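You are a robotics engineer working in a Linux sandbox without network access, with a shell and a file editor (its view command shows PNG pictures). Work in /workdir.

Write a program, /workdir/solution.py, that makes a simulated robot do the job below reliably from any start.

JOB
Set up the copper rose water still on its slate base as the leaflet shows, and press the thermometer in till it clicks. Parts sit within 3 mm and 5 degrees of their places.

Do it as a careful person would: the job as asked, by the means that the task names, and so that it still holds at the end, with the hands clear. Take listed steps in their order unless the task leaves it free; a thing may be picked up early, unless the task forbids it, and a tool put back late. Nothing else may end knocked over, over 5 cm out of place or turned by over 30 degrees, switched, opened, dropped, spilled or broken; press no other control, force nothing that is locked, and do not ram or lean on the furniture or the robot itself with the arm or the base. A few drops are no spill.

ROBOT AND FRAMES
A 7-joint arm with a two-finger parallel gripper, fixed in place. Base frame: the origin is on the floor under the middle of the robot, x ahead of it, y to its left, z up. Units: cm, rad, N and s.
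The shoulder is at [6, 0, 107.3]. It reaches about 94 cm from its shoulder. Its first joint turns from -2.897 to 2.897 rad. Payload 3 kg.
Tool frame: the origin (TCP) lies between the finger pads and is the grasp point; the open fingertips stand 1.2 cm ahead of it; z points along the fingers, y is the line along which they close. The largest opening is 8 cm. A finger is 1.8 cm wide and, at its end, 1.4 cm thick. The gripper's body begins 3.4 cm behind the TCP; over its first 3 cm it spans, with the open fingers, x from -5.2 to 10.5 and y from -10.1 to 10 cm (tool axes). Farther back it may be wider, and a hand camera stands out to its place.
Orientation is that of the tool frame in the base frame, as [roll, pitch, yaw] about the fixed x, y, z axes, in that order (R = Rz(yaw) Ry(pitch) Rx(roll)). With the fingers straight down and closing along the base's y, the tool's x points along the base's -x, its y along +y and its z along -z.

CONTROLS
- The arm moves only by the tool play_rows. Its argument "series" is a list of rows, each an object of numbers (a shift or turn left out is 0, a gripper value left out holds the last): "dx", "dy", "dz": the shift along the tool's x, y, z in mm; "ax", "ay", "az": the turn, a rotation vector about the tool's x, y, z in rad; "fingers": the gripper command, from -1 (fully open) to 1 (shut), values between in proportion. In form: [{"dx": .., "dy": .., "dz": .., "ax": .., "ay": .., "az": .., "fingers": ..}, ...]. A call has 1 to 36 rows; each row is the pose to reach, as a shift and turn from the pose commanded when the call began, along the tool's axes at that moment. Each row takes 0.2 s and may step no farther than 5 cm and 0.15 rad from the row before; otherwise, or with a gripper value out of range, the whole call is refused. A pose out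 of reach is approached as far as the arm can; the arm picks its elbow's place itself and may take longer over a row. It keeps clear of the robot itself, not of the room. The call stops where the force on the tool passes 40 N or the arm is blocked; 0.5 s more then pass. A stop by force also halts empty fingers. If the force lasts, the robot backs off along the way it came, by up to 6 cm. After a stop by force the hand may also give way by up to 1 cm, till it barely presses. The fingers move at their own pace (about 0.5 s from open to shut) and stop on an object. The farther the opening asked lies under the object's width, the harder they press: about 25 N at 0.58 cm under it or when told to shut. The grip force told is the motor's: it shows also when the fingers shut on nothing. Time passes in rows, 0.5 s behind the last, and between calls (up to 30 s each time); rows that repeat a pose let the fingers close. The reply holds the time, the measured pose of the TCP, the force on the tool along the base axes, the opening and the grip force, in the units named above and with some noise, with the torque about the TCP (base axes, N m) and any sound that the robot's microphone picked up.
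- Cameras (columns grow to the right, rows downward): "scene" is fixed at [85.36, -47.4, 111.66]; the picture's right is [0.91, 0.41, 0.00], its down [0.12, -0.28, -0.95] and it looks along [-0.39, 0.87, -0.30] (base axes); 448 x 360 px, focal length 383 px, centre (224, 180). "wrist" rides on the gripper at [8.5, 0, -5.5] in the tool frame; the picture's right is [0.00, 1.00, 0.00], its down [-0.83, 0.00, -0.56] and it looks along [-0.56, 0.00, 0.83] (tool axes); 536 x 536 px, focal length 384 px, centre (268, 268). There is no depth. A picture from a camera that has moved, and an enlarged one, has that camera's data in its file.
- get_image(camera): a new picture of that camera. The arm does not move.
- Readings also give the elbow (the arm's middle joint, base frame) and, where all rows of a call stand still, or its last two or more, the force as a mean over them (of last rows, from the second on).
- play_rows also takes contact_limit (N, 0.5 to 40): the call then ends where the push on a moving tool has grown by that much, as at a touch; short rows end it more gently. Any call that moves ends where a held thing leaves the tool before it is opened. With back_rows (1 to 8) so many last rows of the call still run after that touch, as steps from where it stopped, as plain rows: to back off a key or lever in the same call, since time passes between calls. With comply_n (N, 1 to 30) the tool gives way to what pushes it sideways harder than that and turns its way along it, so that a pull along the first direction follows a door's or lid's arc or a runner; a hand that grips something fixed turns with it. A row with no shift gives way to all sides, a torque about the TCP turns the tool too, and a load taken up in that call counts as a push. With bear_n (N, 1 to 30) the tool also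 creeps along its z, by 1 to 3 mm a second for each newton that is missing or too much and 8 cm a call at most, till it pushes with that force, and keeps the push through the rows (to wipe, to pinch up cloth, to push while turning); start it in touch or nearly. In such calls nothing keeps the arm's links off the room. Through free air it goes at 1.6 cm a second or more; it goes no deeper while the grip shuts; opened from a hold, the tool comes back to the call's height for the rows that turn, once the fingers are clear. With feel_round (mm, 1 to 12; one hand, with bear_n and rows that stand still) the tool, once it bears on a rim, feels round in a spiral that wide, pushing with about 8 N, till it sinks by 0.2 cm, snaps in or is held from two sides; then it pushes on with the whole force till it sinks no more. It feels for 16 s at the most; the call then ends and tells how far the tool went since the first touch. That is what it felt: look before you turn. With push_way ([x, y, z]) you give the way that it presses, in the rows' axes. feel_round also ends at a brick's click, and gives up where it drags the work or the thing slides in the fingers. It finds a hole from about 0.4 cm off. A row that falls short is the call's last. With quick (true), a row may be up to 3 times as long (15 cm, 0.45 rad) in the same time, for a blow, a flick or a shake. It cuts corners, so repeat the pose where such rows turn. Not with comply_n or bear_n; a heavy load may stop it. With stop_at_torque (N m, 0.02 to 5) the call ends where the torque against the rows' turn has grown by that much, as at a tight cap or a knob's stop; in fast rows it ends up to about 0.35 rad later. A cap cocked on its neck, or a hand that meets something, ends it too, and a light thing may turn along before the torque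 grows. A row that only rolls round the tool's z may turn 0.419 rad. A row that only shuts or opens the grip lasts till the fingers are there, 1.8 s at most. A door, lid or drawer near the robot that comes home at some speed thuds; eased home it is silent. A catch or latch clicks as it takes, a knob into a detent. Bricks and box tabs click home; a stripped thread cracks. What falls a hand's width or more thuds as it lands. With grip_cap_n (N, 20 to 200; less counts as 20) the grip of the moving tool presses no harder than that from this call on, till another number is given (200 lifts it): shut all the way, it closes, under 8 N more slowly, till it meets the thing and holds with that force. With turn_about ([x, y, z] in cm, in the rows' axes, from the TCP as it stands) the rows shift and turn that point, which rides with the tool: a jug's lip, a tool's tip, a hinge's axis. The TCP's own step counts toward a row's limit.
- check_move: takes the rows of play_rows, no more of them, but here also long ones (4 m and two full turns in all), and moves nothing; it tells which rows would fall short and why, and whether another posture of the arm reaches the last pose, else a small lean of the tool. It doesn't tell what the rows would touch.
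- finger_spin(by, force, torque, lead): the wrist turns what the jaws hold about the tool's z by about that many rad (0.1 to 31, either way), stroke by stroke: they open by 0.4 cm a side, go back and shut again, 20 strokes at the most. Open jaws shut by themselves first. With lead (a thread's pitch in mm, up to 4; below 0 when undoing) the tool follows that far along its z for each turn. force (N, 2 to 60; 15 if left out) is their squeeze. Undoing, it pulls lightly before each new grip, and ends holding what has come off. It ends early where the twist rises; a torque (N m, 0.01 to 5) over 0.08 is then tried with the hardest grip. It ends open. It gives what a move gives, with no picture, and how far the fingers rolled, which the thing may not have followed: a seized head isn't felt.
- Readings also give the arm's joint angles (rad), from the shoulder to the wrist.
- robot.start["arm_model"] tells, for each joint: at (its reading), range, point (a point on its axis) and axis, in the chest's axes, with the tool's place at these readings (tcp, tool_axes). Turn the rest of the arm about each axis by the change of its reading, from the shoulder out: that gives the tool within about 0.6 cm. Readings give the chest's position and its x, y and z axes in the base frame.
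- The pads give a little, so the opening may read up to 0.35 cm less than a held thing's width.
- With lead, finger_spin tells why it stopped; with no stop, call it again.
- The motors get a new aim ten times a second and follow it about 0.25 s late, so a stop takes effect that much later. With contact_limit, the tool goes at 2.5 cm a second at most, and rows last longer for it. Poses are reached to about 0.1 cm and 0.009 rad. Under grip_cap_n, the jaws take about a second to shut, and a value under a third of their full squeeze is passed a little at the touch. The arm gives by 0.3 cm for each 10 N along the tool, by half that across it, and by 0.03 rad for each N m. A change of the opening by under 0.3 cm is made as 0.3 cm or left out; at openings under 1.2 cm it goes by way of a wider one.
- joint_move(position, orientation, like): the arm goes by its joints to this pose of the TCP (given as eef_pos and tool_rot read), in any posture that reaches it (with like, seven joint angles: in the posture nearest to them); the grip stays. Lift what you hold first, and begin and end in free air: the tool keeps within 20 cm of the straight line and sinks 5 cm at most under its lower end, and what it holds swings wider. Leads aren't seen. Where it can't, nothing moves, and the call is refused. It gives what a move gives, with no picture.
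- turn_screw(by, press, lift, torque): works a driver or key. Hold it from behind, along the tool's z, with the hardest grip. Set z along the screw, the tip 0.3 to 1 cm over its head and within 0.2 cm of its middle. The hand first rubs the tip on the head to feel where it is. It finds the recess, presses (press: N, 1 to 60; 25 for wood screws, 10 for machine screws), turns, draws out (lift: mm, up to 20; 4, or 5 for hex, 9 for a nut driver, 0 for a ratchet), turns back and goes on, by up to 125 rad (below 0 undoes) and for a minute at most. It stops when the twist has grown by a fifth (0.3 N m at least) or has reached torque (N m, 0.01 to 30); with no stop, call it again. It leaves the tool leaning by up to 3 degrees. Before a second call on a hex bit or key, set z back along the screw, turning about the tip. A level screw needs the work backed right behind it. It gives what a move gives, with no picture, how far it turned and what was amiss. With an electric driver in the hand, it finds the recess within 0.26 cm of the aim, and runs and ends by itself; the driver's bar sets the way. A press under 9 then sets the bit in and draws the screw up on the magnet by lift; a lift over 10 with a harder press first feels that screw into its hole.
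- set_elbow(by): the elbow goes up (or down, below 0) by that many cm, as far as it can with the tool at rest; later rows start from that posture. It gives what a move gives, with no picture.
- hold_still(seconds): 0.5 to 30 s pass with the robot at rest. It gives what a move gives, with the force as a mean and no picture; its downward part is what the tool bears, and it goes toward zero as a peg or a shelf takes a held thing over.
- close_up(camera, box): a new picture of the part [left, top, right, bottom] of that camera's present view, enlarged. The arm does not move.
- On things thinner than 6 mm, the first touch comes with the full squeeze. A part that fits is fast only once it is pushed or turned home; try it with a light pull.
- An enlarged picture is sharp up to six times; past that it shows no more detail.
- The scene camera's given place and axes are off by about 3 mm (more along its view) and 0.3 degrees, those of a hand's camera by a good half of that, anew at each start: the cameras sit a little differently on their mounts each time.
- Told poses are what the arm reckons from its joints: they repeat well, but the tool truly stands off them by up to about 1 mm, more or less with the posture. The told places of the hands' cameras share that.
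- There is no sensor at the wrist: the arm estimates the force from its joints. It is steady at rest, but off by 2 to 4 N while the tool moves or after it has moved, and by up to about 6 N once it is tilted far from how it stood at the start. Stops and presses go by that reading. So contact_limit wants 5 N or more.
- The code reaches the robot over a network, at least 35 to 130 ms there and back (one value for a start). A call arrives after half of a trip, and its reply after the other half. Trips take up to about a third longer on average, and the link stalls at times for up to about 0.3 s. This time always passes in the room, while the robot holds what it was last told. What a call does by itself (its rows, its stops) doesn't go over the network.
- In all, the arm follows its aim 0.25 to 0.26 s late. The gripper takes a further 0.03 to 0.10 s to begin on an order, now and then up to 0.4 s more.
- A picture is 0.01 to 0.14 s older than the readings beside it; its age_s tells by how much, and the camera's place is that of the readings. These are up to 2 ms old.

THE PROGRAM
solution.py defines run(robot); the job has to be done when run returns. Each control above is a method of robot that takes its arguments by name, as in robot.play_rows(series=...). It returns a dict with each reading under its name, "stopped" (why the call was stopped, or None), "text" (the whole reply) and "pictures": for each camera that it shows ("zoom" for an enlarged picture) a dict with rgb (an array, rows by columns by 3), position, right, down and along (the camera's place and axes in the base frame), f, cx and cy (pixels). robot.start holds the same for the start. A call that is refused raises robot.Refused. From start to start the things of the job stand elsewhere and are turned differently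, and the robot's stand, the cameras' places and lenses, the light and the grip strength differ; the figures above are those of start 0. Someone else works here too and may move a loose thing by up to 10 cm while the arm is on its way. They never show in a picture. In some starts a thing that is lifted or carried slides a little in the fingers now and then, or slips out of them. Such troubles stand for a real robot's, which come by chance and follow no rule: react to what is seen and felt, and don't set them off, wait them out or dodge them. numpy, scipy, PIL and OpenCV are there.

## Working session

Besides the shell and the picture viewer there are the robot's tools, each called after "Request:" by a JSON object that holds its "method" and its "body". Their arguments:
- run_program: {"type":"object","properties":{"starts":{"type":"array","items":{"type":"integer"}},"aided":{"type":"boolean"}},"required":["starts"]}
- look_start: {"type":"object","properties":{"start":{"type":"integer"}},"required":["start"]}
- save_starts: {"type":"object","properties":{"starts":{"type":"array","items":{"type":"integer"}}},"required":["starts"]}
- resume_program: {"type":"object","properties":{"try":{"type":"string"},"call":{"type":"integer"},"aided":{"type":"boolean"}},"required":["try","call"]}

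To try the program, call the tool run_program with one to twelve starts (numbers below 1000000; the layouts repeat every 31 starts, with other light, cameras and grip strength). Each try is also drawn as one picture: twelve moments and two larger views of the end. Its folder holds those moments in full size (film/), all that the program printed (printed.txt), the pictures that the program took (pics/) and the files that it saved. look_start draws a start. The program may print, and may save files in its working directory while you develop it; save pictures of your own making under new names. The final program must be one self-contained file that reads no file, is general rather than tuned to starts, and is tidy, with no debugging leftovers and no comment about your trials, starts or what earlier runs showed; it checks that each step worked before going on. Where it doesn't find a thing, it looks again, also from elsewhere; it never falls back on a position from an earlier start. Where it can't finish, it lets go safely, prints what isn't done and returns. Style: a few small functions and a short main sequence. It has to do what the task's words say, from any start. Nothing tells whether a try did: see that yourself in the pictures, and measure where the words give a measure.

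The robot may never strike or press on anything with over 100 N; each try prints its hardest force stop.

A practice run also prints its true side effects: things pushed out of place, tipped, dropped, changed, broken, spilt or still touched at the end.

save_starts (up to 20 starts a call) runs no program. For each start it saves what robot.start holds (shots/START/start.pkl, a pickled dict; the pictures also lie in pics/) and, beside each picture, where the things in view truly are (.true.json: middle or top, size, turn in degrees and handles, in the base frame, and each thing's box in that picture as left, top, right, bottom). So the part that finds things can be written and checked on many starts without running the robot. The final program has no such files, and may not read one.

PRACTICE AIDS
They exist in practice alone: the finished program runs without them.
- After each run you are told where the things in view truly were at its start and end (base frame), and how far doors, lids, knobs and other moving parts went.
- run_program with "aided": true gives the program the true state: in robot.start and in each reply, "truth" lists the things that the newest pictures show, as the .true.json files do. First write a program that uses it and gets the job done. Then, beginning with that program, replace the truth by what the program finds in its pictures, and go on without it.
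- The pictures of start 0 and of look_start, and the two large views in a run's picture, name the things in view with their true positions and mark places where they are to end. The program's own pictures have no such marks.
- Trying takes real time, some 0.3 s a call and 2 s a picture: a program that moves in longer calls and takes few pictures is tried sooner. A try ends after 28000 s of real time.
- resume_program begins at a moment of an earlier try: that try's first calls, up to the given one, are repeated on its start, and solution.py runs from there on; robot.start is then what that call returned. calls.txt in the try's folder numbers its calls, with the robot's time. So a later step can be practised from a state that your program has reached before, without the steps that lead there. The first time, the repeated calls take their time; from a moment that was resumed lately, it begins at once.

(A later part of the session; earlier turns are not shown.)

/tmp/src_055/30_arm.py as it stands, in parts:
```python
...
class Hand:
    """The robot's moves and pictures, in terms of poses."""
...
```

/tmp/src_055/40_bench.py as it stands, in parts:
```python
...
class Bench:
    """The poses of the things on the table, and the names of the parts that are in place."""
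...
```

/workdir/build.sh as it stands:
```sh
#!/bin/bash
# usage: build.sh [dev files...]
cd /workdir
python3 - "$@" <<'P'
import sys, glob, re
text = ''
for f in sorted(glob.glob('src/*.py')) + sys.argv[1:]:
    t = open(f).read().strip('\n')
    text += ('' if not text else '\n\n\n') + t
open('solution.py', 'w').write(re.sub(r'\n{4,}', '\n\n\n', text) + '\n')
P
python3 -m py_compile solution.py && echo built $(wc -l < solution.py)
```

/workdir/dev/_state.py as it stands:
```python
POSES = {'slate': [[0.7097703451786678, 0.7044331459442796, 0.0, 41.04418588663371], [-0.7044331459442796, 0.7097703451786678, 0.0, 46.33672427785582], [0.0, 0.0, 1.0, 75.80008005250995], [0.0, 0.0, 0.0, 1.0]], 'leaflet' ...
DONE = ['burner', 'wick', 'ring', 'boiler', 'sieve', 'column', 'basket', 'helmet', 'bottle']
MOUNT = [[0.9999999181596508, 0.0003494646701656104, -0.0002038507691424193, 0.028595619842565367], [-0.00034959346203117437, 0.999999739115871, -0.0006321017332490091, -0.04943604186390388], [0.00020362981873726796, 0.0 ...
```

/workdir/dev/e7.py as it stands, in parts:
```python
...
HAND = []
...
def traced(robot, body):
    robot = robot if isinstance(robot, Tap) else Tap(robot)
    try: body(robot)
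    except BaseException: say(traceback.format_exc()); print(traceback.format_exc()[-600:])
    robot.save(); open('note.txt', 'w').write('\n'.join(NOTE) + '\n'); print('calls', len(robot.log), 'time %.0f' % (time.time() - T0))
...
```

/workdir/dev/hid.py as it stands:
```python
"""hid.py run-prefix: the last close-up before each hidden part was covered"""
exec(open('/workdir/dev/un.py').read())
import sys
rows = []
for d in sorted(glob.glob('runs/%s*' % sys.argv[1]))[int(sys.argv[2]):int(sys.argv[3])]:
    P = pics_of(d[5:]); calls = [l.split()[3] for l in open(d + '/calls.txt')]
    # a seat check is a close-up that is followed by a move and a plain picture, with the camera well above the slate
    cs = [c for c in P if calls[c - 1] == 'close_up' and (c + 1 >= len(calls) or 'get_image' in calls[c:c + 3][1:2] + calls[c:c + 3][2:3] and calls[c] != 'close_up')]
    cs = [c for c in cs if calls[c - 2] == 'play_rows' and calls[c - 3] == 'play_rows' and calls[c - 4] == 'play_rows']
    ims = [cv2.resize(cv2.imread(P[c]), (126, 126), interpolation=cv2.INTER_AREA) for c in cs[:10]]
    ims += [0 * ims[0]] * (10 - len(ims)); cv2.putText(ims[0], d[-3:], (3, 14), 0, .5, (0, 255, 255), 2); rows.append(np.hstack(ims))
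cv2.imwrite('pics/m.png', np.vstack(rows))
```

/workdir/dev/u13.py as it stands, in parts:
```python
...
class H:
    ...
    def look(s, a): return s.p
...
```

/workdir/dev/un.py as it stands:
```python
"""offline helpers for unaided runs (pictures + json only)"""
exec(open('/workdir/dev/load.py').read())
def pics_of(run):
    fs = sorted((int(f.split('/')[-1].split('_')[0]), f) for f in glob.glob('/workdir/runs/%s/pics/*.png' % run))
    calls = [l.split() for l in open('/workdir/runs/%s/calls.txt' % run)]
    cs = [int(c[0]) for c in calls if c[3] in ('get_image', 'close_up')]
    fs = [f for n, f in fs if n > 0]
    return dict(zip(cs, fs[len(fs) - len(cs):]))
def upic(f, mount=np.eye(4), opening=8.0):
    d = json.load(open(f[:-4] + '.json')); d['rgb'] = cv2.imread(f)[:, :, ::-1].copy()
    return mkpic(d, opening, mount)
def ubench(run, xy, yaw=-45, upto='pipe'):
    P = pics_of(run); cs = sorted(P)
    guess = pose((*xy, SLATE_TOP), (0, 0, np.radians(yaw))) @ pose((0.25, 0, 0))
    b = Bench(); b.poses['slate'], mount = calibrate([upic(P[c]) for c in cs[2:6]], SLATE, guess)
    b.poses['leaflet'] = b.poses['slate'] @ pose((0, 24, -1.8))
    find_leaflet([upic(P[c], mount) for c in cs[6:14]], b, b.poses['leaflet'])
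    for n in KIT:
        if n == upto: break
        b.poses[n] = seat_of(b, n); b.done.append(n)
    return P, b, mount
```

```bash
cd /workdir && cat src/60_plan.py src/70_handle.py
```

```text
# -------------------------------------------------------------------------------- choosing a grip

HEADINGS, ACROSS = 24, 1.5
SURFACES = {name: cKDTree(SKINS[name]) for name in KIT}

Grip = namedtuple("Grip", "part hold")      # the part's pose in the tool's frame, and where it is held


def seat_of(bench, name):
    """Where a part belongs: between its place in the leaflet and where the part under it was seen."""
    part = KIT[name]
    seat = bench.poses["slate"] @ pose((-TOWER if name in LEFT else TOWER, 0, 0))
    if name == "pipe":
        left, right = bench.poses["helmet"][:3, 3], bench.poses["coil"][:3, 3]
        return pose((*(left + right)[:2] / 2, right[2] + part.rise), (0, 0, np.arctan2(*(right - left)[1::-1])))
    if name == "thermometer":
        return raised(bench.poses["pipe"], part.rise)
    if part.on != "slate":
        under = bench.poses[part.on][:3, 3]
        seat[:3, 3] = under + (seat[:3, 3] - under) * [0.75, 0.75, 0] + [0, 0, part.rise]
    return seat


def seats_of(bench, name):
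    """The turns of a part's seat that are all alike."""
    seat = seat_of(bench, name)
    return turned(seat, TURNS.get(name, HEADINGS), seat[:3, 3])


def spare_leans(name, lean):
    """How a part that now leans so may be set down, the best first: upright, so that it rights itself, on its side, or as it is."""
    if name == "pipe":
        return [np.pi / 2, -0.3]        # it can't stand: laid flat, or tipped over onto its other side
    points = SKINS[name]
    tipping = np.arctan2(np.ptp(points[points[:, 2] < 0.1, 1]) / 2, points[:, 2].mean())
    lying = [1.25, lean] if name in TOP_HEAVY else [np.pi / 2, 1.8, lean]
    return [0, *np.arange(0.35, tipping - 0.2, 0.35), *lying[:0 if lean < 0.3 else 1 if lean < 2.3 else None]]


def alike(frame, other):
    return frame[:3, 2] @ other[:3, 2] > 0.97 and np.linalg.norm((frame - other)[:3, 3]) < 3


def clear_spot(bench, name):
    """A spot on the table with room round it, and if possible with room for a hand that comes slantwise across the arm."""
    spots, gaps = apply(bench.poses["slate"], grid(np.arange(-50, 51, 2), np.arange(-20, 21, 2), [TABLE - SLATE_TOP])), bench.gauge(name)
    stretch = np.abs(np.linalg.norm((spots - SHOULDER)[:, :2], axis=1) - 52)
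    merit = free_room(bench, name)(spots, 12) - 0.5 * np.maximum(stretch - 10, 0)
    spots = spots[np.argsort(-merit)[:np.sum(merit > 0.6 * merit.max())]]
    return next((spot for spot in spots if clearance(tool_pose(spot + 3 * UP, bearing(spot) + ACROSS, -0.9), 3, gaps) > 0.7), spots[0])


def spare_seats(bench, name):
    """For each of these leans, the poses of the part on a clear spot. If it can, it lies across the arm, which suits the wrist."""
    frame, spot, best, rest = bench.poses[name], clear_spot(bench, name), [], []
    across = pose(turn=(0, 0, bearing(spot) + ACROSS))[:2, 0]
    for lean in spare_leans(name, lean_of(frame)):
        seats = turned(resting(name, tipped(frame, lean) if name in TURNS else pose(turn=(0, lean, 0)), spot), HEADINGS, spot)
        if lean < 0 or 1.2 < lean < 2:
            rest.append(seats)
            seats = [seat for seat in seats if unit(seat[:2, 2]) @ across > 0.95]
        best.append(seats)
    return [seats for seats in best + rest if not any(alike(seat, frame) for seat in seats)]


def jaws(hold):
    return hold.width + hold.slack


def grips_at(frame, hold, tilt, side, shift):
    """The grips all round a part, with the hand tilted from its axis and the pads shifted out and up.

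    One of them has the jaws level if the part lies, or the hand in line with the arm if it stands.
    """
    frame = frame @ hold.axis
    x, y, _ = (UP if abs(frame[2, 2]) < 0.95 else frame[:3, 3] - SHOULDER) @ frame[:3, :3]
    height = hold.height + (shift[1] if frame[2, 2] > -0.8 else -shift[1])
    tool = tool_pose((-shift[0] * np.sign(tilt), side * hold.wall, height), 0, tilt) @ pose((0, 0, -0.3))
    return [Grip(inv(hold.axis @ pose(turn=(0, 0, np.arctan2(y, x))) @ tool), hold) for tool in turned(tool, HEADINGS, np.zeros(3))]


def backed(frame, grip, distance):
    """The tool's pose with the open fingers this far off a part at frame."""
    way = unit(0.1 * UP - np.sign(grip.part[2, 2]) * frame[:3, 2]) if grip.hold.wall else UP
    return pose(distance * way) @ frame @ inv(grip.part)


def awkwardness(name, frame, grip, gaps, margin=0.1):
    """How hard it is to bring the hand to this grip on a part at frame; infinite if it can't be done."""
    tool, hand, cost = frame @ inv(grip.part), hand_balls(jaws(grip.hold)), 0.0
    if tool[2, 2] > -0.35:
        return np.inf
    for distance in (0, 1.5, 3.5, 6, 9):
        balls = robot_balls(backed(frame, grip, distance), hand)
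        if balls is None:
            return np.inf
        room = gaps(balls) / np.minimum(1.5 * balls[:, 3], 3)
        own = SURFACES[name].query(apply(inv(frame), balls[:, :3]), distance_upper_bound=3)[0] - balls[:, 3]
        if min(room.min(), own.min()) < margin:
            return np.inf
        cost += np.sum(np.maximum(1 - room, 0) ** 2 * np.minimum(balls[:, 3], 3))
    return cost + 0.1 * (polar(tool)[3] - 0.3) ** 2 + 3 * (1 + tool[2, 2])


def best_seat(name, seats, grip, gaps, margin=0.1):
    """The cost of the seat that best suits a part held in this grip, and that seat."""
    if name not in TURNS and lean_of(seats[0]) > 0.01:      # a round part is tipped about the line between the jaws
        seats = [seat @ pose(turn=(np.arctan2(*grip.part[1, :2]) + flip) * UP) for seat in seats for flip in (0, np.pi)]
    return min(((awkwardness(name, seat, grip, gaps, margin), seat) for seat in seats), key=lambda pair: pair[0])


def choose_grip(bench, name, seats, holds, *ignored):
    """The grip that can best both pick the part and bring it to one of the seats, or None."""
    frame, gaps, least, best = bench.poses[name], bench.gauge(name, *ignored), np.inf, None
    ways = [(6 * tilt ** 2 + 3 * sum(shift), hold, tilt, side, shift)
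            for hold in holds for tilt in np.radians(np.arange(-170, 171, 10)) for side in ((1, -1) if hold.wall else (0,))
            for shift in ((0, 0), (0, 0.35), (0.45, 0), (0.45, 0.35), (0.8, 0.35), (0.95, 0.2))[:None if tilt else 1]]
    for penalty, *way in sorted(ways, key=lambda way: way[0]):
        if least < penalty + 3:
            break
        picks = sorted(((penalty + 5 * bench.mishaps(frame @ inv(grip.part)) + awkwardness(name, frame, grip, gaps), grip)
                        for grip in grips_at(frame, *way)), key=lambda pair: pair[0])
        for cost, grip in picks if name in TURNS else picks[:1]:      # round parts suit their seats alike at any heading
            if cost < least and (cost := cost + best_seat(name, seats, grip, gaps)[0]) < least:
                least, best = cost, grip
    return best


def spare_move(bench, name, *ignored):
    """A grip and the seats on a clear spot that it can bring the part to, or None."""
    for seats in spare_seats(bench, name):
        if grip := choose_grip(bench, name, seats, KIT[name].holds, *ignored):
            return grip, seats


def choose_push(bench, name, starts, shift):
    """The start from which the shut fingers have most room to come down beside a thing and shift it so, or None."""
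    gaps, gaps_beyond = bench.gauge(), bench.gauge(name)

    def room(tool):
        if (least := clearance(tool, 0, gaps)) < 0.15:
            return least
        return min(least, *(clearance(raised(tool, height), 0, gaps) for height in (1.5, 4)),
                   *(clearance(pose(share * shift) @ tool, 0, gaps_beyond) for share in np.linspace(0.2, 1, 5)))

    start, least = best_of((tool, room(tool)) for tool in starts)
    return start if least > 0.15 else None


def ways_out(bench, name):
    """Shifts along the table that take a hemmed-in part to where it has more room, the best first."""
    middle, room, found = apply(bench.poses[name], middle_of(SHAPES[name])), free_room(bench, name), []
    for frame in turned(bench.poses["slate"], HEADINGS, middle):
        lengths = np.arange(0, 15, 0.5)
        rooms = room(middle + np.outer(lengths, frame[:3, 0]), 5.5)
        gains = (rooms - rooms[0] - 0.1 * lengths) * (np.minimum.accumulate(rooms) > rooms[0] - 0.4)
        found.append((gains.max(), lengths[gains.argmax()] * frame[:3, 0]))
    return [shift for gain, shift in sorted(found, key=lambda pair: -pair[0]) if gain > 1]


# ---------------------------------------------------------------------------------- handling parts

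SQUEEZE, TOUCH = 25, 6      # N
STEM_IN = 0.74              # no higher than this above its seat, the thermometer's stem is in the socket


def see(hand, bench, name, frame, spread):
    """The pose and the score of a part near frame, from a close picture."""
    picture = hand.look(np.vstack([apply(frame, SKINS[name][::9]) + shift for shift in grid(*[[-0.7, 0.7]] * 3)]))
    return fit([picture], SHAPES[name], frame, spread, bench.near(frame, name))


def check_grip(hand):
    """Sees how the part really sits in the fingers, where it may have slid, swung or twisted."""
    part, hold = hand.grip
    points = apply(hand.tool @ part, SKINS[hand.held][::9])
    picture = hand.look(np.vstack([points + shift for shift in grid(*[[-1.2, 1.2]] * 3)]))
    shape = [body._replace(frame=part @ body.frame) for body in SHAPES[hand.held]]
    twist = np.r_[0, 0, 0, np.abs(part @ hold.axis)[:3, 2]] * 0.22 * (hand.held in TURNS and not hold.wall)
    frame, score = fit([picture], shape, hand.tool, twist + [.06, .03, .04, .01, .02, .015])
    for swings, lead in (([0], 0.05), ([-1.2, -0.6, 0.6, 1.2], 0.15)):
        starts = [hand.tool @ pose(0.7 * UP, (0, swing, 0)) @ pose(-0.7 * UP) for swing in swings]
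        moved = best_of(fit([picture], shape, start, twist + [.8, .1, 1.2, .03, .35, .03]) for start in starts)
        if moved[1] > score + lead:
            frame, score = moved
    if score < PRESENT:
        raise Trouble("it can't be made out in the fingers")
    hand.grip = Grip(inv(hand.tool) @ frame @ part, hold)


def grasp(hand, bench, name, grip):
    """Takes a last look at a part from just above it, and closes the fingers on it."""
    frame, width = bench.poses[name], grip.hold.width
    travel(hand, bench, backed(frame, grip, 6), jaws(grip.hold))
    hand.mind_wrist(backed(frame, grip, 0), bench.gauge())
    frame, score = see(hand, bench, name, frame, play(name, frame, 0.5))
    if score < PRESENT:
        raise Trouble("it is not where it was")
    bench.poses[name], tool = frame, backed(frame, grip, 0)
    if hand.go(backed(frame, grip, 2.5), 1.5):
        hand.go(tool, 0.5, contact_limit=TOUCH)
    if np.abs(hand.tool - tool).max() > 0.35:
        bench.blocked.append(tool)
        raise Trouble("the fingers met something")
    hand.set_jaws(0, grip_cap_n=SQUEEZE)
    if not -0.45 * width ** 0.5 < hand.opening - width < 0.4:
        raise Trouble("the fingers did not close on it")
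    centred = inv(hand.tool) @ frame
    centred[1, 3] = grip.part[1, 3]
    hand.held, hand.grip = name, grip._replace(part=centred)


def lift(hand):
    tool = hand.aim
    if not (hand.go(raised(tool, 4), 0.7) and hand.go(raised(tool, 8), 2)):
        raise Trouble("the lift was stopped")
    check_grip(hand)


def carry(hand, bench, seats, depth):
    """Brings the held part over the seat that suits its grip best, anew if it swings on the way. Returns that seat."""
    for _ in range(3):
        grip = hand.grip
        cost, seat = best_seat(hand.held, seats, grip, bench.gauge(hand.held), margin=-0.15)
        if cost == np.inf:
            break
        travel(hand, bench, raised(seat, depth + 2.5) @ inv(grip.part))
        hand.mind_wrist(backed(seat, grip, 0), bench.gauge(hand.held))
        check_grip(hand)
        if lean_of(inv(grip.part) @ hand.grip.part) < 0.2:
            return seat
    raise Trouble("it can't be set down as it is held")


def above(hand, seat):
    """How far the held part is above seat."""
    return (hand.tool - seat @ inv(hand.grip.part))[2, 3]


def lower(hand, seat, depth):
    """Lowers the held part onto seat until it touches."""
    goal = seat @ inv(hand.grip.part)
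    heights = [h for h in (depth + 0.3, 1.6) if h <= depth + 0.3]
    if all(hand.go(raised(goal, h), 0.5 if h > depth else 0.3, contact_limit=TOUCH) for h in heights):
        hand.go(raised(goal, -0.05), 0.15, contact_limit=TOUCH)


def set_in(hand, seat, depth):
    """Sets the held part into its seat, trying a little to each side if it catches."""
    for k in range(12):
        lower(hand, pose(0.075 * np.sqrt(k) * np.array([np.cos(2.4 * k), np.sin(2.4 * k), 0])) @ seat, depth)
        if above(hand, seat) < 0.25:
            return
        hand.go(raised(seat, depth + 1) @ inv(hand.grip.part), 0.7)
        check_grip(hand)
    raise Trouble("it does not go in")


def press_in(hand, bench):
    """Feels for the socket with the thermometer's stem, then presses harder and harder until it clicks."""
    seat = pose(seat_of(bench, hand.held)[:3, 3], (0, 0, yaw_of(hand.tool @ hand.grip.part)))
    goal, down = seat @ inv(hand.grip.part), [float(x) for x in -hand.tool[2, :3]]
    hand.set_jaws(0, grip_cap_n=70)
    if above(hand, seat) > STEM_IN:
        lower(hand, seat, KIT[hand.held].depth)
    if above(hand, seat) > STEM_IN:
        hand.follow([hand.aim] * 4, bear_n=10, feel_round=3, push_way=down)
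    if above(hand, seat) > STEM_IN:
        raise Trouble("it does not go in")
    hand.go(raised(goal, above(hand, seat)))
    for force in (10, 17, 24, 30):
        if hand.held not in hand.clicked:
            hand.follow([hand.aim] * 8, bear_n=force, push_way=down)
    hand.go(raised(hand.aim, 0.025 * hand.reply["ft_force"][2]))
    hand.go(raised(goal, above(hand, seat)))


def let_go(hand, bench):
    name, frame, grip = hand.held, hand.tool @ hand.grip.part, hand.grip
    opening = max(jaws(grip.hold), hand.opening + 0.6)
    bench.poses[name], hand.held = frame, None
    hand.set_jaws(opening)
    back = hand.aim @ inv(backed(frame, grip, 0))
    hand.follow([back @ backed(frame, grip, distance) for distance in (0.4, 1, 1.7, 2.5, 4, 6, 6)])


def check_seat(hand, bench, name):
    """Sees that the part just let go sits where it belongs, and notes its place for the parts to come."""
    seat, top = seat_of(bench, name), KIT[name].holds[0].height * UP
    guess = pose(seat[:3, 3], (0, 0, yaw_of(bench.poses[name])))
    frame, score = see(hand, bench, name, guess, [.15, .15, .15, .03, .03, .02 * (name in TURNS)])
    offset = apply(frame, top) - apply(seat, top)
    if score < PRESENT or np.abs(offset).max() > 0.27 or lean_of(frame) > 0.07:
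        raise Trouble("it does not sit in its place")
    if name == "thermometer" and name not in hand.clicked:
        raise Trouble("it has not clicked")
    bench.poses[name] = pose(seat[:3, 3] + offset * [1, 1, 0], (0, 0, yaw_of(frame)))
    bench.done.append(name)


def put_back(hand, bench):
    """Lowers the held part to where it was picked, or failing that straight down."""
    try:
        hand.go(within_reach(raised(hand.tool, 3)), 1)
        travel(hand, bench, raised(bench.poses[hand.held], 5) @ inv(hand.grip.part))
        lower(hand, bench.poses[hand.held], 4)
    except Trouble:
        if not hand.empty():
            hand.go(raised(hand.tool, TABLE - hand.tool[2, 3]), 1, contact_limit=TOUCH)


def free_hand(hand, bench):
    """Leaves the hand empty and in free air, whatever has gone wrong."""
    if hand.held and not hand.empty():
        put_back(hand, bench)
    if hand.held:
        let_go(hand, bench)
    else:
        hand.set_jaws(hand.opening + 0.6)
        hand.go(within_reach(raised(hand.tool, 6)), 1)


# ---------------------------------------------------------------------------------------- the job


def push(hand, bench, start, shift, force):
    travel(hand, bench, raised(start, 8), opening=0)
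    hand.raise_elbow()
    if hand.go(start, 0.5, contact_limit=TOUCH):
        hand.go(pose(shift) @ start, 0.4, contact_limit=force)
    hand.go(start, 1)


def shift_leaflet(hand, bench, name):
    """Slides the leaflet's corner beside a part back by three fingers' width."""
    leaflet, bench.leaflet_shifted = bench.poses["leaflet"], True
    side, shift = np.sign(apply(inv(leaflet), bench.poses[name][:3, 3])[0]), 7 * leaflet[:3, 1]
    starts = [tool_pose(apply(leaflet, (x * side, -3, 3)), yaw_of(leaflet) + np.pi / 2 + turn, tilt)
              for x, turn, tilt in grid([19, 16], np.arange(-0.9, 1, 0.15), np.arange(0.3, 1.1, 0.1))]
    if (start := choose_push(bench, "leaflet", starts, shift)) is None:
        raise Trouble("the leaflet is in the way")
    push(hand, bench, start, shift, 25)
    find_leaflet([look_at(hand, bench, apply(leaflet, (x, 0, 0))) for x in (-6, 8)], bench, leaflet)


def nudge_out(hand, bench, name):
    """Pushes a part out of a corner where it can't be gripped."""
    points = apply(bench.poses[name], SKINS[name])
    middle, tall = np.r_[points[:, :2].mean(0), TABLE], points[:, 2].max() - TABLE
    for shift in ways_out(bench, name):
        way, across = unit(shift), unit(np.cross(UP, shift))
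        rear = np.max((middle - points) @ way) + 1.6
        starts = [tool_pose(middle - back * way + aside * across + height * UP, np.arctan2(*way[1::-1]) + turn, tilt) @ pose(-1.2 * UP)
                  for back, aside, height, turn, tilt in grid([rear - 1, rear], [0, -0.6, 0.6], np.minimum([0.35 * tall, 0.65 * tall], 3),
                                                              np.arange(12) * np.pi / 6, [0, -0.4, 0.4, -0.8, 0.8])]
        if (start := choose_push(bench, name, starts, shift + way)) is not None:
            push(hand, bench, start, shift + way, 10)
            bench.poses[name] = pose(shift) @ bench.poses[name]
            return find_again(hand, bench, name)
    raise Trouble("there is no way to grip it")


def set_aside(hand, bench, name, grip, seats):
    grasp(hand, bench, name, grip)
    lift(hand)
    lower(hand, raised(carry(hand, bench, seats, 1), -0.2), 1)
    let_go(hand, bench)
    find_again(hand, bench, name)


def make_way(hand, bench, name):
    """Where no grip brings a part to its seat, moves that part to a clear spot, or else what stands in the way."""
    loose = [name, *(other for other in bench.loose(bench.poses[name][:3, 3], 18) if other not in (name, "pipe"))]
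    loose += ["leaflet"] * (not bench.leaflet_shifted)
    for k, other in enumerate(loose):
        if move := spare_move(bench, name, *loose[:k + 1]):
            if other == "leaflet":
                return shift_leaflet(hand, bench, name)
            if other == name or (move := spare_move(bench, other)):
                return set_aside(hand, bench, other, *move)
    nudge_out(hand, bench, name)


def fit_part(hand, bench, name):
    """Takes one part to its seat."""
    look_over(hand, bench, name)
    part, seats = KIT[name], seats_of(bench, name)
    grip = choose_grip(bench, name, seats, part.holds[:1])
    if grip is None:
        return make_way(hand, bench, name)
    grasp(hand, bench, name, grip)
    if name != "thermometer":
        lift(hand)
        set_in(hand, carry(hand, bench, seats, part.depth), part.depth)
    else:
        if np.linalg.norm((bench.poses[name] - seats[0])[:3, 3]) > 1:     # once in the socket, it would lift the pipe
            lift(hand)
            carry(hand, bench, seats, part.depth)
        press_in(hand, bench)
    let_go(hand, bench)
    check_seat(hand, bench, name)


def recover(hand, bench, name):
    free_hand(hand, bench)
    find_again(hand, bench, name)
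    review(hand, bench)


def assemble(hand, bench, tries=14):
    """Fits the parts in the leaflet's order. After trouble it finds the part anew and starts over with it."""
    tried, step = [], fit_part
    while name := next((name for name in KIT if name not in bench.done), None):
        if tried.count(name) == tries:
            raise Trouble(f"the {KIT[name].title} could not be fitted")
        tried.append(name)
        try:
            step(hand, bench, name)
            step = fit_part
        except Trouble as trouble:
            print(f"{KIT[name].title}: {trouble}")
            step = recover


def run(robot):
    hand, bench = Hand(robot), Bench()
    try:
        find_slate(hand, bench)
        survey(hand, bench)
        assemble(hand, bench)
    except (Trouble, robot.Refused) as trouble:
        print(f"Stopped: {trouble}. Not fitted:", ", ".join(KIT[name].title for name in KIT if name not in bench.done))
        free_hand(hand, bench)
    hand.go(within_reach(raised(hand.tool, 8)), opening=8)
```

```bash
cd /workdir && cp -r src /tmp/src_nudge && cat dev/log.py dev/e7.py && ls runs | tail -15 && sed -n 200,262p runs/055_start261/calls.txt | cut -c1-120; cat runs/055_start261/printed.txt
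```

```text
import pickle, time, json
np.set_printoptions(precision=2, suppress=True, linewidth=200)
LONG = dict(zip(['burner','wick','ring','boiler','sieve','column','basket','helmet','bottle','funnel','tripod','pot','coil','lid','pipe','thermometer'],
 ['spirit burner','wick holder','stove ring','copper boiler','sieve plate','copper column','petal basket','copper helmet','rose water bottle','steel funnel','tripod','cooler pot','cooling coil','cooler lid','swan neck pipe','dial thermometer']))
def true_pose(x):
    c = np.array([*x['centre'][:2], x['foot_top_z'][0]]); a = np.radians(x['yaw'])
    F = pose(c, (0, 0, a))
    if x['name'] == 'tripod': F = F @ pose((0, -0.47, 0))
    return F
class Tap:
    """dev only: records every call"""
    def __init__(s, robot):
        s._r = robot; s.start = robot.start; s.Refused = robot.Refused; s.log = []; s.tag = ''; s.last = robot.start; s.truth = robot.start.get('truth')
    def __getattr__(s, name):
        f = getattr(s._r, name)
        def call(**kw):
            r = f(**kw)
            if 'eef_pos' in r: s.last = r
            if r.get('truth'): s.truth = r['truth']
            e = dict(n=len(s.log) + 1, name=name, tag=s.tag, kw={k: v for k, v in kw.items() if k != 'series'}, rows=len(kw.get('series', [])), truth=r.get('truth') if r['pictures'] else None,
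                     state={k: v for k, v in s.last.items() if k not in ('pictures', 'truth', 'text', 'arm_model')}, text=r['text'])
            for p in r['pictures'].values(): e['pic'] = {k: v for k, v in p.items() if k != 'rgb'}
            s.log.append(e)
            return r
        return call
    def save(s): pickle.dump(s.log, open('log.pkl', 'wb'))
import traceback, sys
T0 = time.time(); NOTE = []; G = globals()
def say(*a): NOTE.append(' '.join(map(str, a)))
def wrap(f):
    old = G[f.__name__[2:]]; G[f.__name__[2:]] = lambda *a, **k: f(old, *a, **k)
def tr(hand, name):
    x = [x for x in hand.robot.truth or [] if x['name'] == LONG[name]]
    return x[0] if x else None
def centre(name, F):
    P = SKINS[name]; return apply(F, (P.min(0) + P.max(0)) / 2 * [0, 0, 1] + 0)
def err(hand, name, F):
    x = tr(hand, name)
    if x and name == 'tripod' and x['tilt'] < 5: x = dict(x, centre=true_pose(x)[:3, 3] + [0, 0, 6.15])
    return 'lean %.1f' % np.degrees(lean_of(F)) if x is None else 'e%s t%s/%.1f' % ((centre(name, F) - x['centre']).round(2), x['tilt'], np.degrees(lean_of(F)))
HAND = []
@wrap
def w_see(f, hand, bench, name, frame, spread):
    hand.robot.tag = 'see ' + name; F, s = f(hand, bench, name, frame, spread); hand.robot.log[-1].update(guess=frame, fit=F, poses=dict(bench.poses), done=list(bench.done), mount=hand.mount); hand.robot.tag = ''
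    say(' see#%d %.2f d%s' % (len(hand.robot.log), s, (F - frame)[:3, 3].round(2)), err(hand, name, F)); return F, s
@wrap
def w_check_grip(f, hand):
    hand.robot.tag = 'grip ' + hand.held; g = hand.grip.part
    try: f(hand)
    finally:
        hand.robot.log[-1].update(guess=hand.tool @ g, fit=hand.tool @ hand.grip.part, hold=tuple(hand.grip.hold), mount=hand.mount); hand.robot.tag = ''
        d = hand.grip.part @ inv(g)
        say(' grip#%d w%.2f d%s%s' % (len(hand.robot.log), hand.opening, d[:3, 3].round(2), turn_of(d).round(2)), err(hand, hand.held, hand.tool @ hand.grip.part))
@wrap
def w_lower(f, hand, seat, depth):
    f(hand, seat, depth); say(' lower#%d h%.2f' % (len(hand.robot.log), above(hand, seat)), 'touch' if hand.reply['stopped'] else '')
@wrap
def w_choose_grip(f, bench, name, seats, holds, *ig):
    t = time.time(); g = f(bench, name, seats, holds, *ig)
    say(' plan lean %.0f->%.0f' % (np.degrees(lean_of(bench.poses[name])), np.degrees(lean_of(seats[0]))), 'none' if g is None else 'tilt %.0f hold %.1f pick %.1f seat %.1f' % (180 - np.degrees(lean_of(g.part)), g.hold.height,
        awkwardness(name, bench.poses[name], g, bench.gauge(name)), best_seat(name, seats, g, bench.gauge(name))[0]), '%.0fs' % (time.time() - t)); return g
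@wrap
def w_fit_part(f, hand, bench, name):
    HAND[:] = [hand]; say(name, '#%d' % len(hand.robot.log), 't%.0f/%.0f' % (hand.reply['clock'], time.time() - T0)); hand.robot.log[-1].update(poses=dict(bench.poses), done=list(bench.done), mount=hand.mount); f(hand, bench, name)
@wrap
def w_set_aside(f, hand, bench, name, grip, seats):
    say(' ASIDE', name); f(hand, bench, name, grip, seats)
@wrap
def w_shift_leaflet(f, hand, bench, name):
    a = bench.poses['leaflet']; f(hand, bench, name); d = inv(a) @ bench.poses['leaflet']; say(' LEAFLET#%d' % len(hand.robot.log), d[:3, 3], turn_of(d))
@wrap
def w_free_hand(f, hand, bench):
    say(' TROUBLE#%d' % len(hand.robot.log), sys.exc_info()[1]); f(hand, bench)
@wrap
def w_survey(f, hand, bench):
    HAND[:] = [hand]; m = bench.missing()
    if m: say(' SURVEY#%d' % len(hand.robot.log), m if len(m) < 16 else '')
    f(hand, bench)
@wrap
def w_find_tumbled(f, pictures, bench, name, spot):
    t = time.time(); F, s = f(pictures, bench, name, spot); hand = HAND[0]
    hand.robot.log[-1].setdefault('hunts', []).append(dict(name=name, spot=spot, fit=F, score=s, poses=dict(bench.poses), mount=hand.mount))
    say(' HUNT#%d' % len(hand.robot.log), name, spot.round(1), '%.2f' % s, '' if F is None else err(hand, name, F), '%.0fs' % (time.time() - t)); return F, s
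@wrap
def w_review(f, hand, bench):
    d = list(bench.done); f(hand, bench)
    if d != bench.done: say(' UNDONE', set(d) - set(bench.done))
@wrap
def w_press_in(f, hand, bench):
    n = len(hand.robot.log); seat = pose(seat_of(bench, hand.held)[:3, 3], (0, 0, yaw_of(hand.tool @ hand.grip.part))); goal = seat @ inv(hand.grip.part)
    try: f(hand, bench)
    finally: say(' press', *['%s%s F%.0f%s;' % ({k[0]: v for k, v in e['kw'].items() if k in ('bear_n', 'feel_round')} or '', (e['state']['eef_pos'] - goal[:3, 3]).round(2), e['state']['ft_force'][2], ' SNAP' * ('heard' in e['text'])) for e in hand.robot.log[n + 2:]])
def traced(robot, body):
    robot = robot if isinstance(robot, Tap) else Tap(robot)
    try: body(robot)
    except BaseException: say(traceback.format_exc()); print(traceback.format_exc()[-600:])
    robot.save(); open('note.txt', 'w').write('\n'.join(NOTE) + '\n'); print('calls', len(robot.log), 'time %.0f' % (time.time() - T0))
_run = run
def run(robot): traced(robot, _run)
052_start245
053_start245
054_start245
055_start252
055_start253
055_start254
055_start255
055_start256
055_start257
055_start258
055_start259
055_start260
055_start261
055_start262
055_start263
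200 376.7 s close_up
201 379.2 s play_rows
202 380.3 s play_rows
203 382.3 s play_rows
204 384.4 s play_rows
205 384.5 s get_image
206 388.1 s play_rows
207 388.2 s get_image
208 393.5 s play_rows
209 393.6 s get_image
210 397.0 s play_rows
211 397.0 s get_image
212 398.6 s play_rows
213 398.7 s get_image
214 402.3 s play_rows
215 402.4 s get_image
216 409.2 s play_rows
217 409.3 s get_image
218 414.5 s play_rows
219 414.5 s get_image
220 418.2 s play_rows
221 418.2 s get_image
222 436.9 s play_rows
223 438.8 s play_rows
224 441.2 s play_rows
225 441.3 s get_image
226 444.9 s play_rows
227 444.9 s get_image
228 451.1 s play_rows
229 451.1 s get_image
230 454.6 s play_rows
231 454.6 s get_image
232 456.2 s play_rows
233 456.3 s get_image
234 459.7 s play_rows
235 459.8 s get_image
236 467.1 s play_rows
237 467.2 s get_image
238 470.6 s play_rows
239 470.6 s get_image
240 472.4 s play_rows
241 472.5 s get_image
242 475.7 s play_rows
243 475.8 s get_image
244 481.9 s play_rows
245 482.0 s get_image
246 487.2 s play_rows
247 487.3 s get_image
248 491.0 s play_rows
249 491.0 s get_image
250 509.1 s play_rows
251 511.1 s play_rows
252 513.5 s play_rows
253 513.5 s get_image
254 517.1 s play_rows
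255 517.2 s get_image
256 523.3 s play_rows
257 523.4 s get_image
258 526.8 s play_rows
259 526.9 s get_image
260 528.5 s play_rows
261 528.6 s get_image
262 532.0 s play_rows
funnel: it slipped out of the fingers
funnel: there is no way to grip it
funnel: there is no way to grip it
funnel: there is no way to grip it
funnel: there is no way to grip it
funnel: there is no way to grip it
funnel: there is no way to grip it
Stopped: the funnel could not be fitted. Not fitted: funnel, tripod, cooler pot, cooling coil, cooler lid, swan neck pipe, thermometer
```

```bash
cd /workdir && python3 dev/hid.py 055 0 12
```

```text
(no output)
```

View /workdir/pics/m.png

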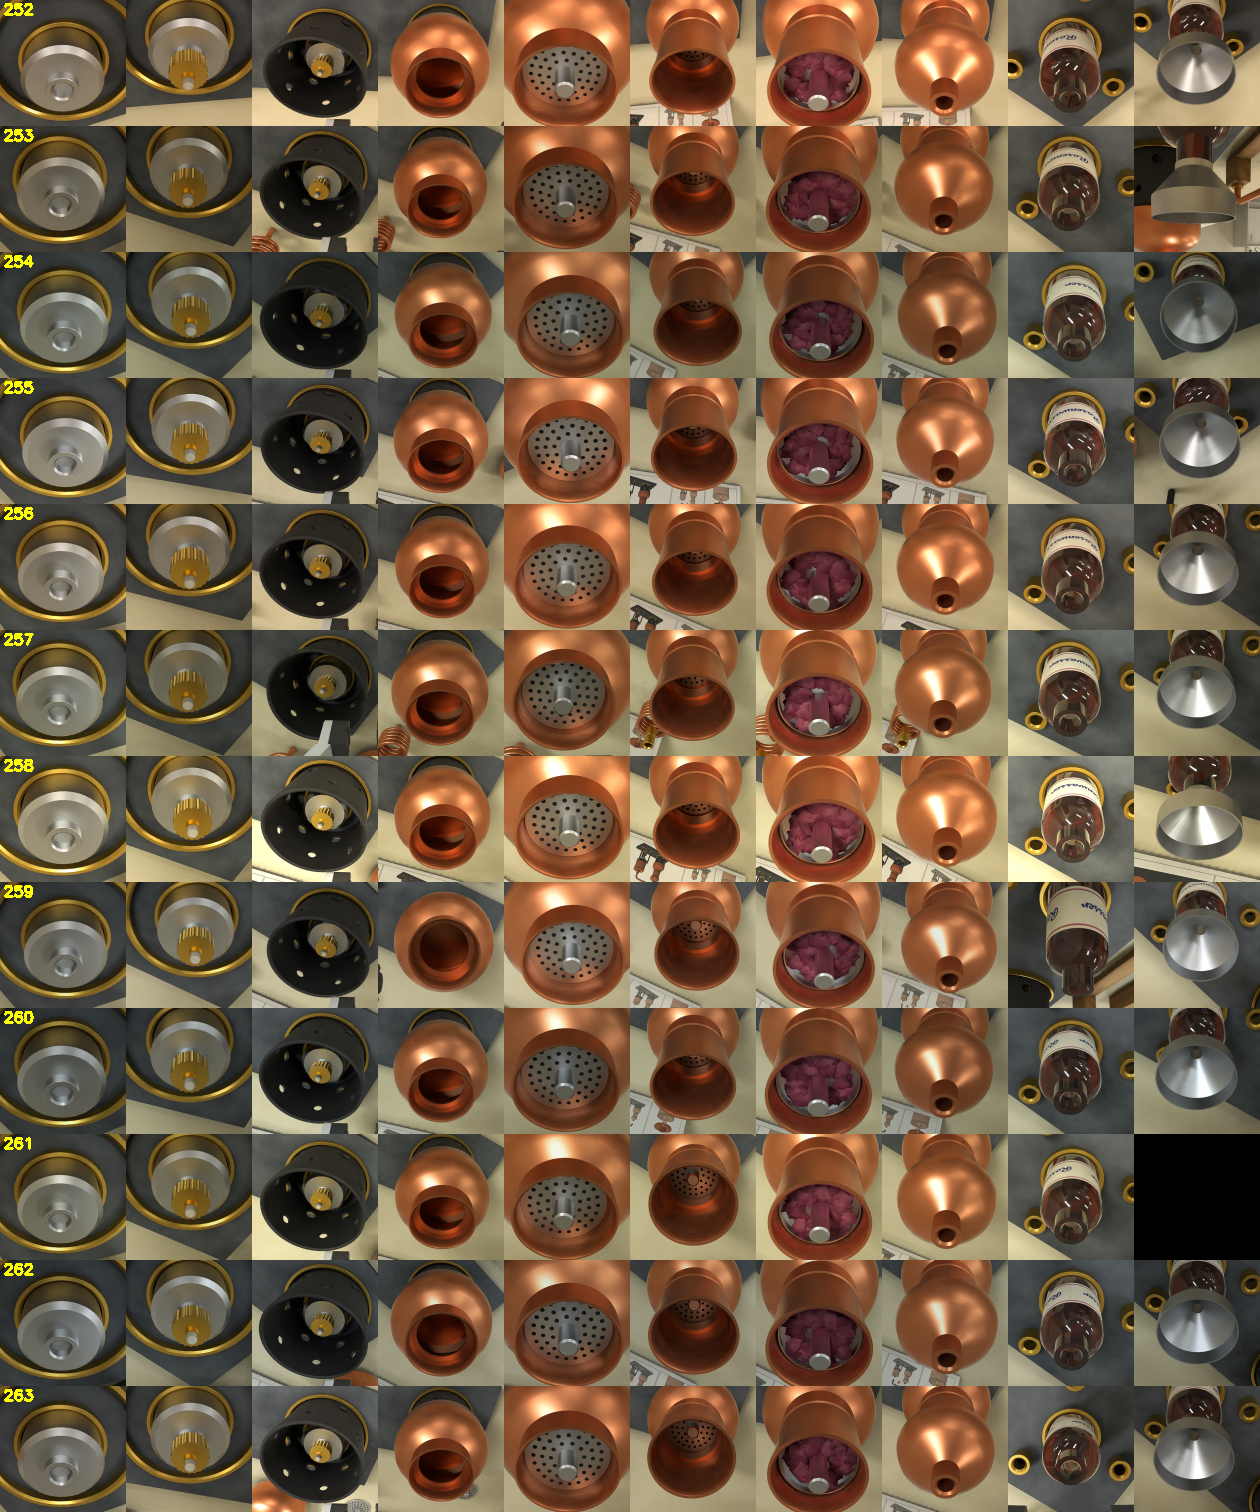

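```bash
cd /workdir && cat dev/hid.py && cat > dev/x9.py <<'E'
def body(robot):
    hand, bench = Hand(robot), Bench(); HAND[:] = [hand]
    bench.poses = {k: np.array(v) for k, v in POSES.items()}; bench.done = list(DONE); hand.mount = np.array(MOUNT)
    step = fit_part; hand.look()
    for _ in range(6):
        try: step(hand, bench, 'funnel'); step = fit_part
        except Trouble as t:
            print('T', t, len(robot.log)); step = recover
            for e in robot.log[-4:]: print(e['n'], e['name'], e['text'][:400].replace('\n', ' | '))
        if 'funnel' in bench.done: break
    print(bench.done)
def run(robot): traced(robot, body)
E
cat dev/e7.py | head -50; ./build.sh dev/log.py dev/_state.py dev/x9.py
```

```text
"""hid.py run-prefix: the last close-up before each hidden part was covered"""
exec(open('/workdir/dev/un.py').read())
import sys
rows = []
for d in sorted(glob.glob('runs/%s*' % sys.argv[1]))[int(sys.argv[2]):int(sys.argv[3])]:
    P = pics_of(d[5:]); calls = [l.split()[3] for l in open(d + '/calls.txt')]
    # a seat check is a close-up that is followed by a move and a plain picture, with the camera well above the slate
    cs = [c for c in P if calls[c - 1] == 'close_up' and (c + 1 >= len(calls) or 'get_image' in calls[c:c + 3][1:2] + calls[c:c + 3][2:3] and calls[c] != 'close_up')]
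    cs = [c for c in cs if calls[c - 2] == 'play_rows' and calls[c - 3] == 'play_rows' and calls[c - 4] == 'play_rows']
    ims = [cv2.resize(cv2.imread(P[c]), (126, 126), interpolation=cv2.INTER_AREA) for c in cs[:10]]
    ims += [0 * ims[0]] * (10 - len(ims)); cv2.putText(ims[0], d[-3:], (3, 14), 0, .5, (0, 255, 255), 2); rows.append(np.hstack(ims))
cv2.imwrite('pics/m.png', np.vstack(rows))
import traceback, sys
T0 = time.time(); NOTE = []; G = globals()
def say(*a): NOTE.append(' '.join(map(str, a)))
def wrap(f):
    old = G[f.__name__[2:]]; G[f.__name__[2:]] = lambda *a, **k: f(old, *a, **k)
def tr(hand, name):
    x = [x for x in hand.robot.truth or [] if x['name'] == LONG[name]]
    return x[0] if x else None
def centre(name, F):
    P = SKINS[name]; return apply(F, (P.min(0) + P.max(0)) / 2 * [0, 0, 1] + 0)
def err(hand, name, F):
    x = tr(hand, name)
    if x and name == 'tripod' and x['tilt'] < 5: x = dict(x, centre=true_pose(x)[:3, 3] + [0, 0, 6.15])
    return 'lean %.1f' % np.degrees(lean_of(F)) if x is None else 'e%s t%s/%.1f' % ((centre(name, F) - x['centre']).round(2), x['tilt'], np.degrees(lean_of(F)))
HAND = []
@wrap
def w_see(f, hand, bench, name, frame, spread):
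    hand.robot.tag = 'see ' + name; F, s = f(hand, bench, name, frame, spread); hand.robot.log[-1].update(guess=frame, fit=F, poses=dict(bench.poses), done=list(bench.done), mount=hand.mount); hand.robot.tag = ''
    say(' see#%d %.2f d%s' % (len(hand.robot.log), s, (F - frame)[:3, 3].round(2)), err(hand, name, F)); return F, s
@wrap
def w_check_grip(f, hand):
    hand.robot.tag = 'grip ' + hand.held; g = hand.grip.part
    try: f(hand)
    finally:
        hand.robot.log[-1].update(guess=hand.tool @ g, fit=hand.tool @ hand.grip.part, hold=tuple(hand.grip.hold), mount=hand.mount); hand.robot.tag = ''
        d = hand.grip.part @ inv(g)
        say(' grip#%d w%.2f d%s%s' % (len(hand.robot.log), hand.opening, d[:3, 3].round(2), turn_of(d).round(2)), err(hand, hand.held, hand.tool @ hand.grip.part))
@wrap
def w_lower(f, hand, seat, depth):
    f(hand, seat, depth); say(' lower#%d h%.2f' % (len(hand.robot.log), above(hand, seat)), 'touch' if hand.reply['stopped'] else '')
@wrap
def w_choose_grip(f, bench, name, seats, holds, *ig):
    t = time.time(); g = f(bench, name, seats, holds, *ig)
    say(' plan lean %.0f->%.0f' % (np.degrees(lean_of(bench.poses[name])), np.degrees(lean_of(seats[0]))), 'none' if g is None else 'tilt %.0f hold %.1f pick %.1f seat %.1f' % (180 - np.degrees(lean_of(g.part)), g.hold.height,
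        awkwardness(name, bench.poses[name], g, bench.gauge(name)), best_seat(name, seats, g, bench.gauge(name))[0]), '%.0fs' % (time.time() - t)); return g
@wrap
def w_fit_part(f, hand, bench, name):
    HAND[:] = [hand]; say(name, '#%d' % len(hand.robot.log), 't%.0f/%.0f' % (hand.reply['clock'], time.time() - T0)); hand.robot.log[-1].update(poses=dict(bench.poses), done=list(bench.done), mount=hand.mount); f(hand, bench, name)
@wrap
def w_set_aside(f, hand, bench, name, grip, seats):
    say(' ASIDE', name); f(hand, bench, name, grip, seats)
@wrap
def w_shift_leaflet(f, hand, bench, name):
    a = bench.poses['leaflet']; f(hand, bench, name); d = inv(a) @ bench.poses['leaflet']; say(' LEAFLET#%d' % len(hand.robot.log), d[:3, 3], turn_of(d))
@wrap
def w_free_hand(f, hand, bench):
    say(' TROUBLE#%d' % len(hand.robot.log), sys.exc_info()[1]); f(hand, bench)
@wrap
def w_survey(f, hand, bench):
    HAND[:] = [hand]; m = bench.missing()
built 1486
```

```bash
cd /workdir && ./build.sh dev/log.py dev/e7.py dev/_state.py dev/x9.py
```

```text
built 1561
```

Request:
{"method": "resume_program", "body": {"try": "055_start261", "call": 247}}

```text
start 261: the program ran to its end; ended at 666 s after 74 calls; force stops 0; side effects: none; picture: runs/056_start261/film.png
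truly, at the start (base frame, cm): spirit burner middle [12.2, 69.7, 75.6], turned -165.0 degrees; wick holder middle [26.0, 38.1, 77.7], turned -45.0 degrees; stove ring middle [20.7, 59.3, 77.3], turned -33.0 degrees; copper boiler middle [29.3, 69.9, 77.8], turned -159.0 degrees; sieve plate middle [14.0, 49.8, 74.9], turned 38.0 degrees; copper column middle [21.9, 83.0, 77.1], turned 101.0 degrees; petal basket middle [1.2, 76.8, 76.8], turned -3.0 degrees; copper helmet middle [3.1, 63.7, 77.1], turned 6.0 degrees; rose water bottle middle [41.6, 27.6, 77.4], turned 124.0 degrees; steel funnel middle [20.9, 46.1, 76.0], turned 125.0 degrees; tripod middle [67.9, 41.1, 80.2], turned 77.0 degrees; cooler pot middle [56.9, 28.4, 77.9], turned 60.0 degrees; cooling coil middle [57.7, 14.4, 79.7], turned 102.0 degrees; cooler lid middle [74.3, 24.6, 75.1], turned 126.0 degrees; swan neck pipe middle [33.4, 39.1, 78.5], turned -45.0 degrees; dial thermometer middle [45.0, 18.5, 75.3], turned -11.0 degrees
truly, at the end (base frame, cm): spirit burner middle [35.5, 51.8, 77.4], turned -136.0 degrees; stove ring middle [35.5, 51.8, 79.1], turned -48.0 degrees; copper boiler middle [35.5, 51.8, 85.4], turned -173.0 degrees; copper column middle [35.5, 51.9, 91.3], turned -49.0 degrees; copper helmet middle [35.5, 51.9, 96.5], turned -23.0 degrees; rose water bottle middle [46.6, 40.9, 79.2], turned 153.0 degrees; steel funnel middle [46.5, 40.9, 83.1], turned -90.0 degrees; tripod middle [67.9, 41.1, 80.2], turned 77.0 degrees; cooler pot middle [56.9, 28.4, 77.9], turned 60.0 degrees; cooling coil middle [57.7, 14.4, 79.7], turned 102.0 degrees; cooler lid middle [74.3, 24.6, 75.1], turned 126.0 degrees; swan neck pipe middle [33.4, 39.1, 78.5], turned -45.0 degrees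; dial thermometer middle [45.0, 18.5, 75.3], turned -11.0 degrees; slate base middle [40.9, 46.5, 75.5], turned -45.0 degrees; leaflet middle [64.9, 70.8, 87.3], turned -41.0 degrees
['burner', 'wick', 'ring', 'boiler', 'sieve', 'column', 'basket', 'helmet', 'bottle', 'funnel']
calls 74 time 398
```

```bash
cd /workdir && cat runs/056_start261/note.txt; cat runs/056_start261/calls.txt | tail -76 | awk '{printf "%s:%s:%s ", $1,$2,$4}'
```

```text
funnel #1 t487/245
 plan lean 61->0 none 1s
 plan lean 61->0 none 2s
 plan lean 61->90 none 2s
 plan lean 61->90 none 2s
 plan lean 61->0 none 2s
 plan lean 61->90 none 2s
 plan lean 61->90 none 2s
 HUNT#19 funnel [51.4 53.9 74. ] 0.01 lean 0.4 2s
 HUNT#27 funnel [22.6 48.2 74. ] 0.49 lean 61.0 3s
funnel #27 t563/304
 plan lean 61->0 none 1s
 plan lean 61->0 none 3s
 plan lean 61->90 tilt 90 hold 3.0 pick 4.8 seat 0.3 2s
 ASIDE funnel
 see#31 0.62 d[ 0.01  0.03 -0.04] lean 60.7
 grip#37 w4.12 d[-0.04 -0.01 -0.02][ 0.01 -0.01  0.01] lean 61.1
 grip#39 w4.10 d[ 0.01 -0.05  0.18][-0.03  0.   -0.  ] lean 90.0
 lower#41 h0.15 
 HUNT#56 funnel [16.1 60.3 74. ] 0.51 lean 62.1 3s
funnel #56 t628/358
 plan lean 62->0 tilt 10 hold 3.6 pick 3.1 seat 0.0 0s
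 see#60 0.58 d[-0.01  0.08  0.03] lean 61.9
 grip#66 w4.03 d[-0.05  0.    0.02][ 0. -0.  0.] lean 61.9
 grip#68 w4.03 d[ 0.09 -0.02  0.01][ 0.   -0.    0.01] lean 0.2
 lower#71 h0.00 
 see#74 0.76 d[ 0.03 -0.02  0.03] lean 0.0
246:487.2:play_rows 247:487.3:get_image 248:487.4:get_image 249:491.0:play_rows 250:491.1:get_image 251:515.5:play_rows 252:519.7:play_rows 253:521.3:play_rows 254:522.5:play_rows 255:527.8:play_rows 256:527.9:get_image 257:531.5:play_rows 258:531.6:get_image 259:538.2:play_rows 260:538.3:get_image 261:541.7:play_rows 262:541.7:get_image 263:543.4:play_rows 264:543.4:get_image 265:546.8:play_rows 266:546.9:get_image 267:554.2:play_rows 268:554.3:get_image 269:557.7:play_rows 270:557.8:get_image 271:559.4:play_rows 272:559.4:get_image 273:562.9:play_rows 274:562.9:get_image 275:569.3:play_rows 276:569.4:get_image 277:580.6:play_rows 278:580.7:close_up 279:582.3:play_rows 280:584.0:play_rows 281:585.6:play_rows 282:587.6:play_rows 283:588.9:play_rows 284:589.0:close_up 285:598.0:play_rows 286:598.1:close_up 287:600.6:play_rows 288:603.2:play_rows 289:604.1:play_rows 290:606.1:play_rows 291:608.9:play_rows 292:608.9:get_image 293:612.6:play_rows 294:612.6:get_image 295:618.0:play_rows 296:618.1:get_image 297:621.5:play_rows 298:621.5:get_image 299:623.5:play_rows 300:623.6:get_image 301:627.0:play_rows 302:627.9:set_elbow 303:627.9:get_image 304:634.2:play_rows 305:634.2:get_image 306:639.3:play_rows 307:639.4:close_up 308:641.0:play_rows 309:642.7:play_rows 310:643.9:play_rows 311:645.8:play_rows 312:647.0:play_rows 313:647.0:close_up 314:656.1:play_rows 315:656.2:close_up 316:658.8:play_rows 317:659.8:play_rows 318:662.7:play_rows 319:663.5:play_rows 320:665.4:play_rows 321:665.5:close_up 
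```

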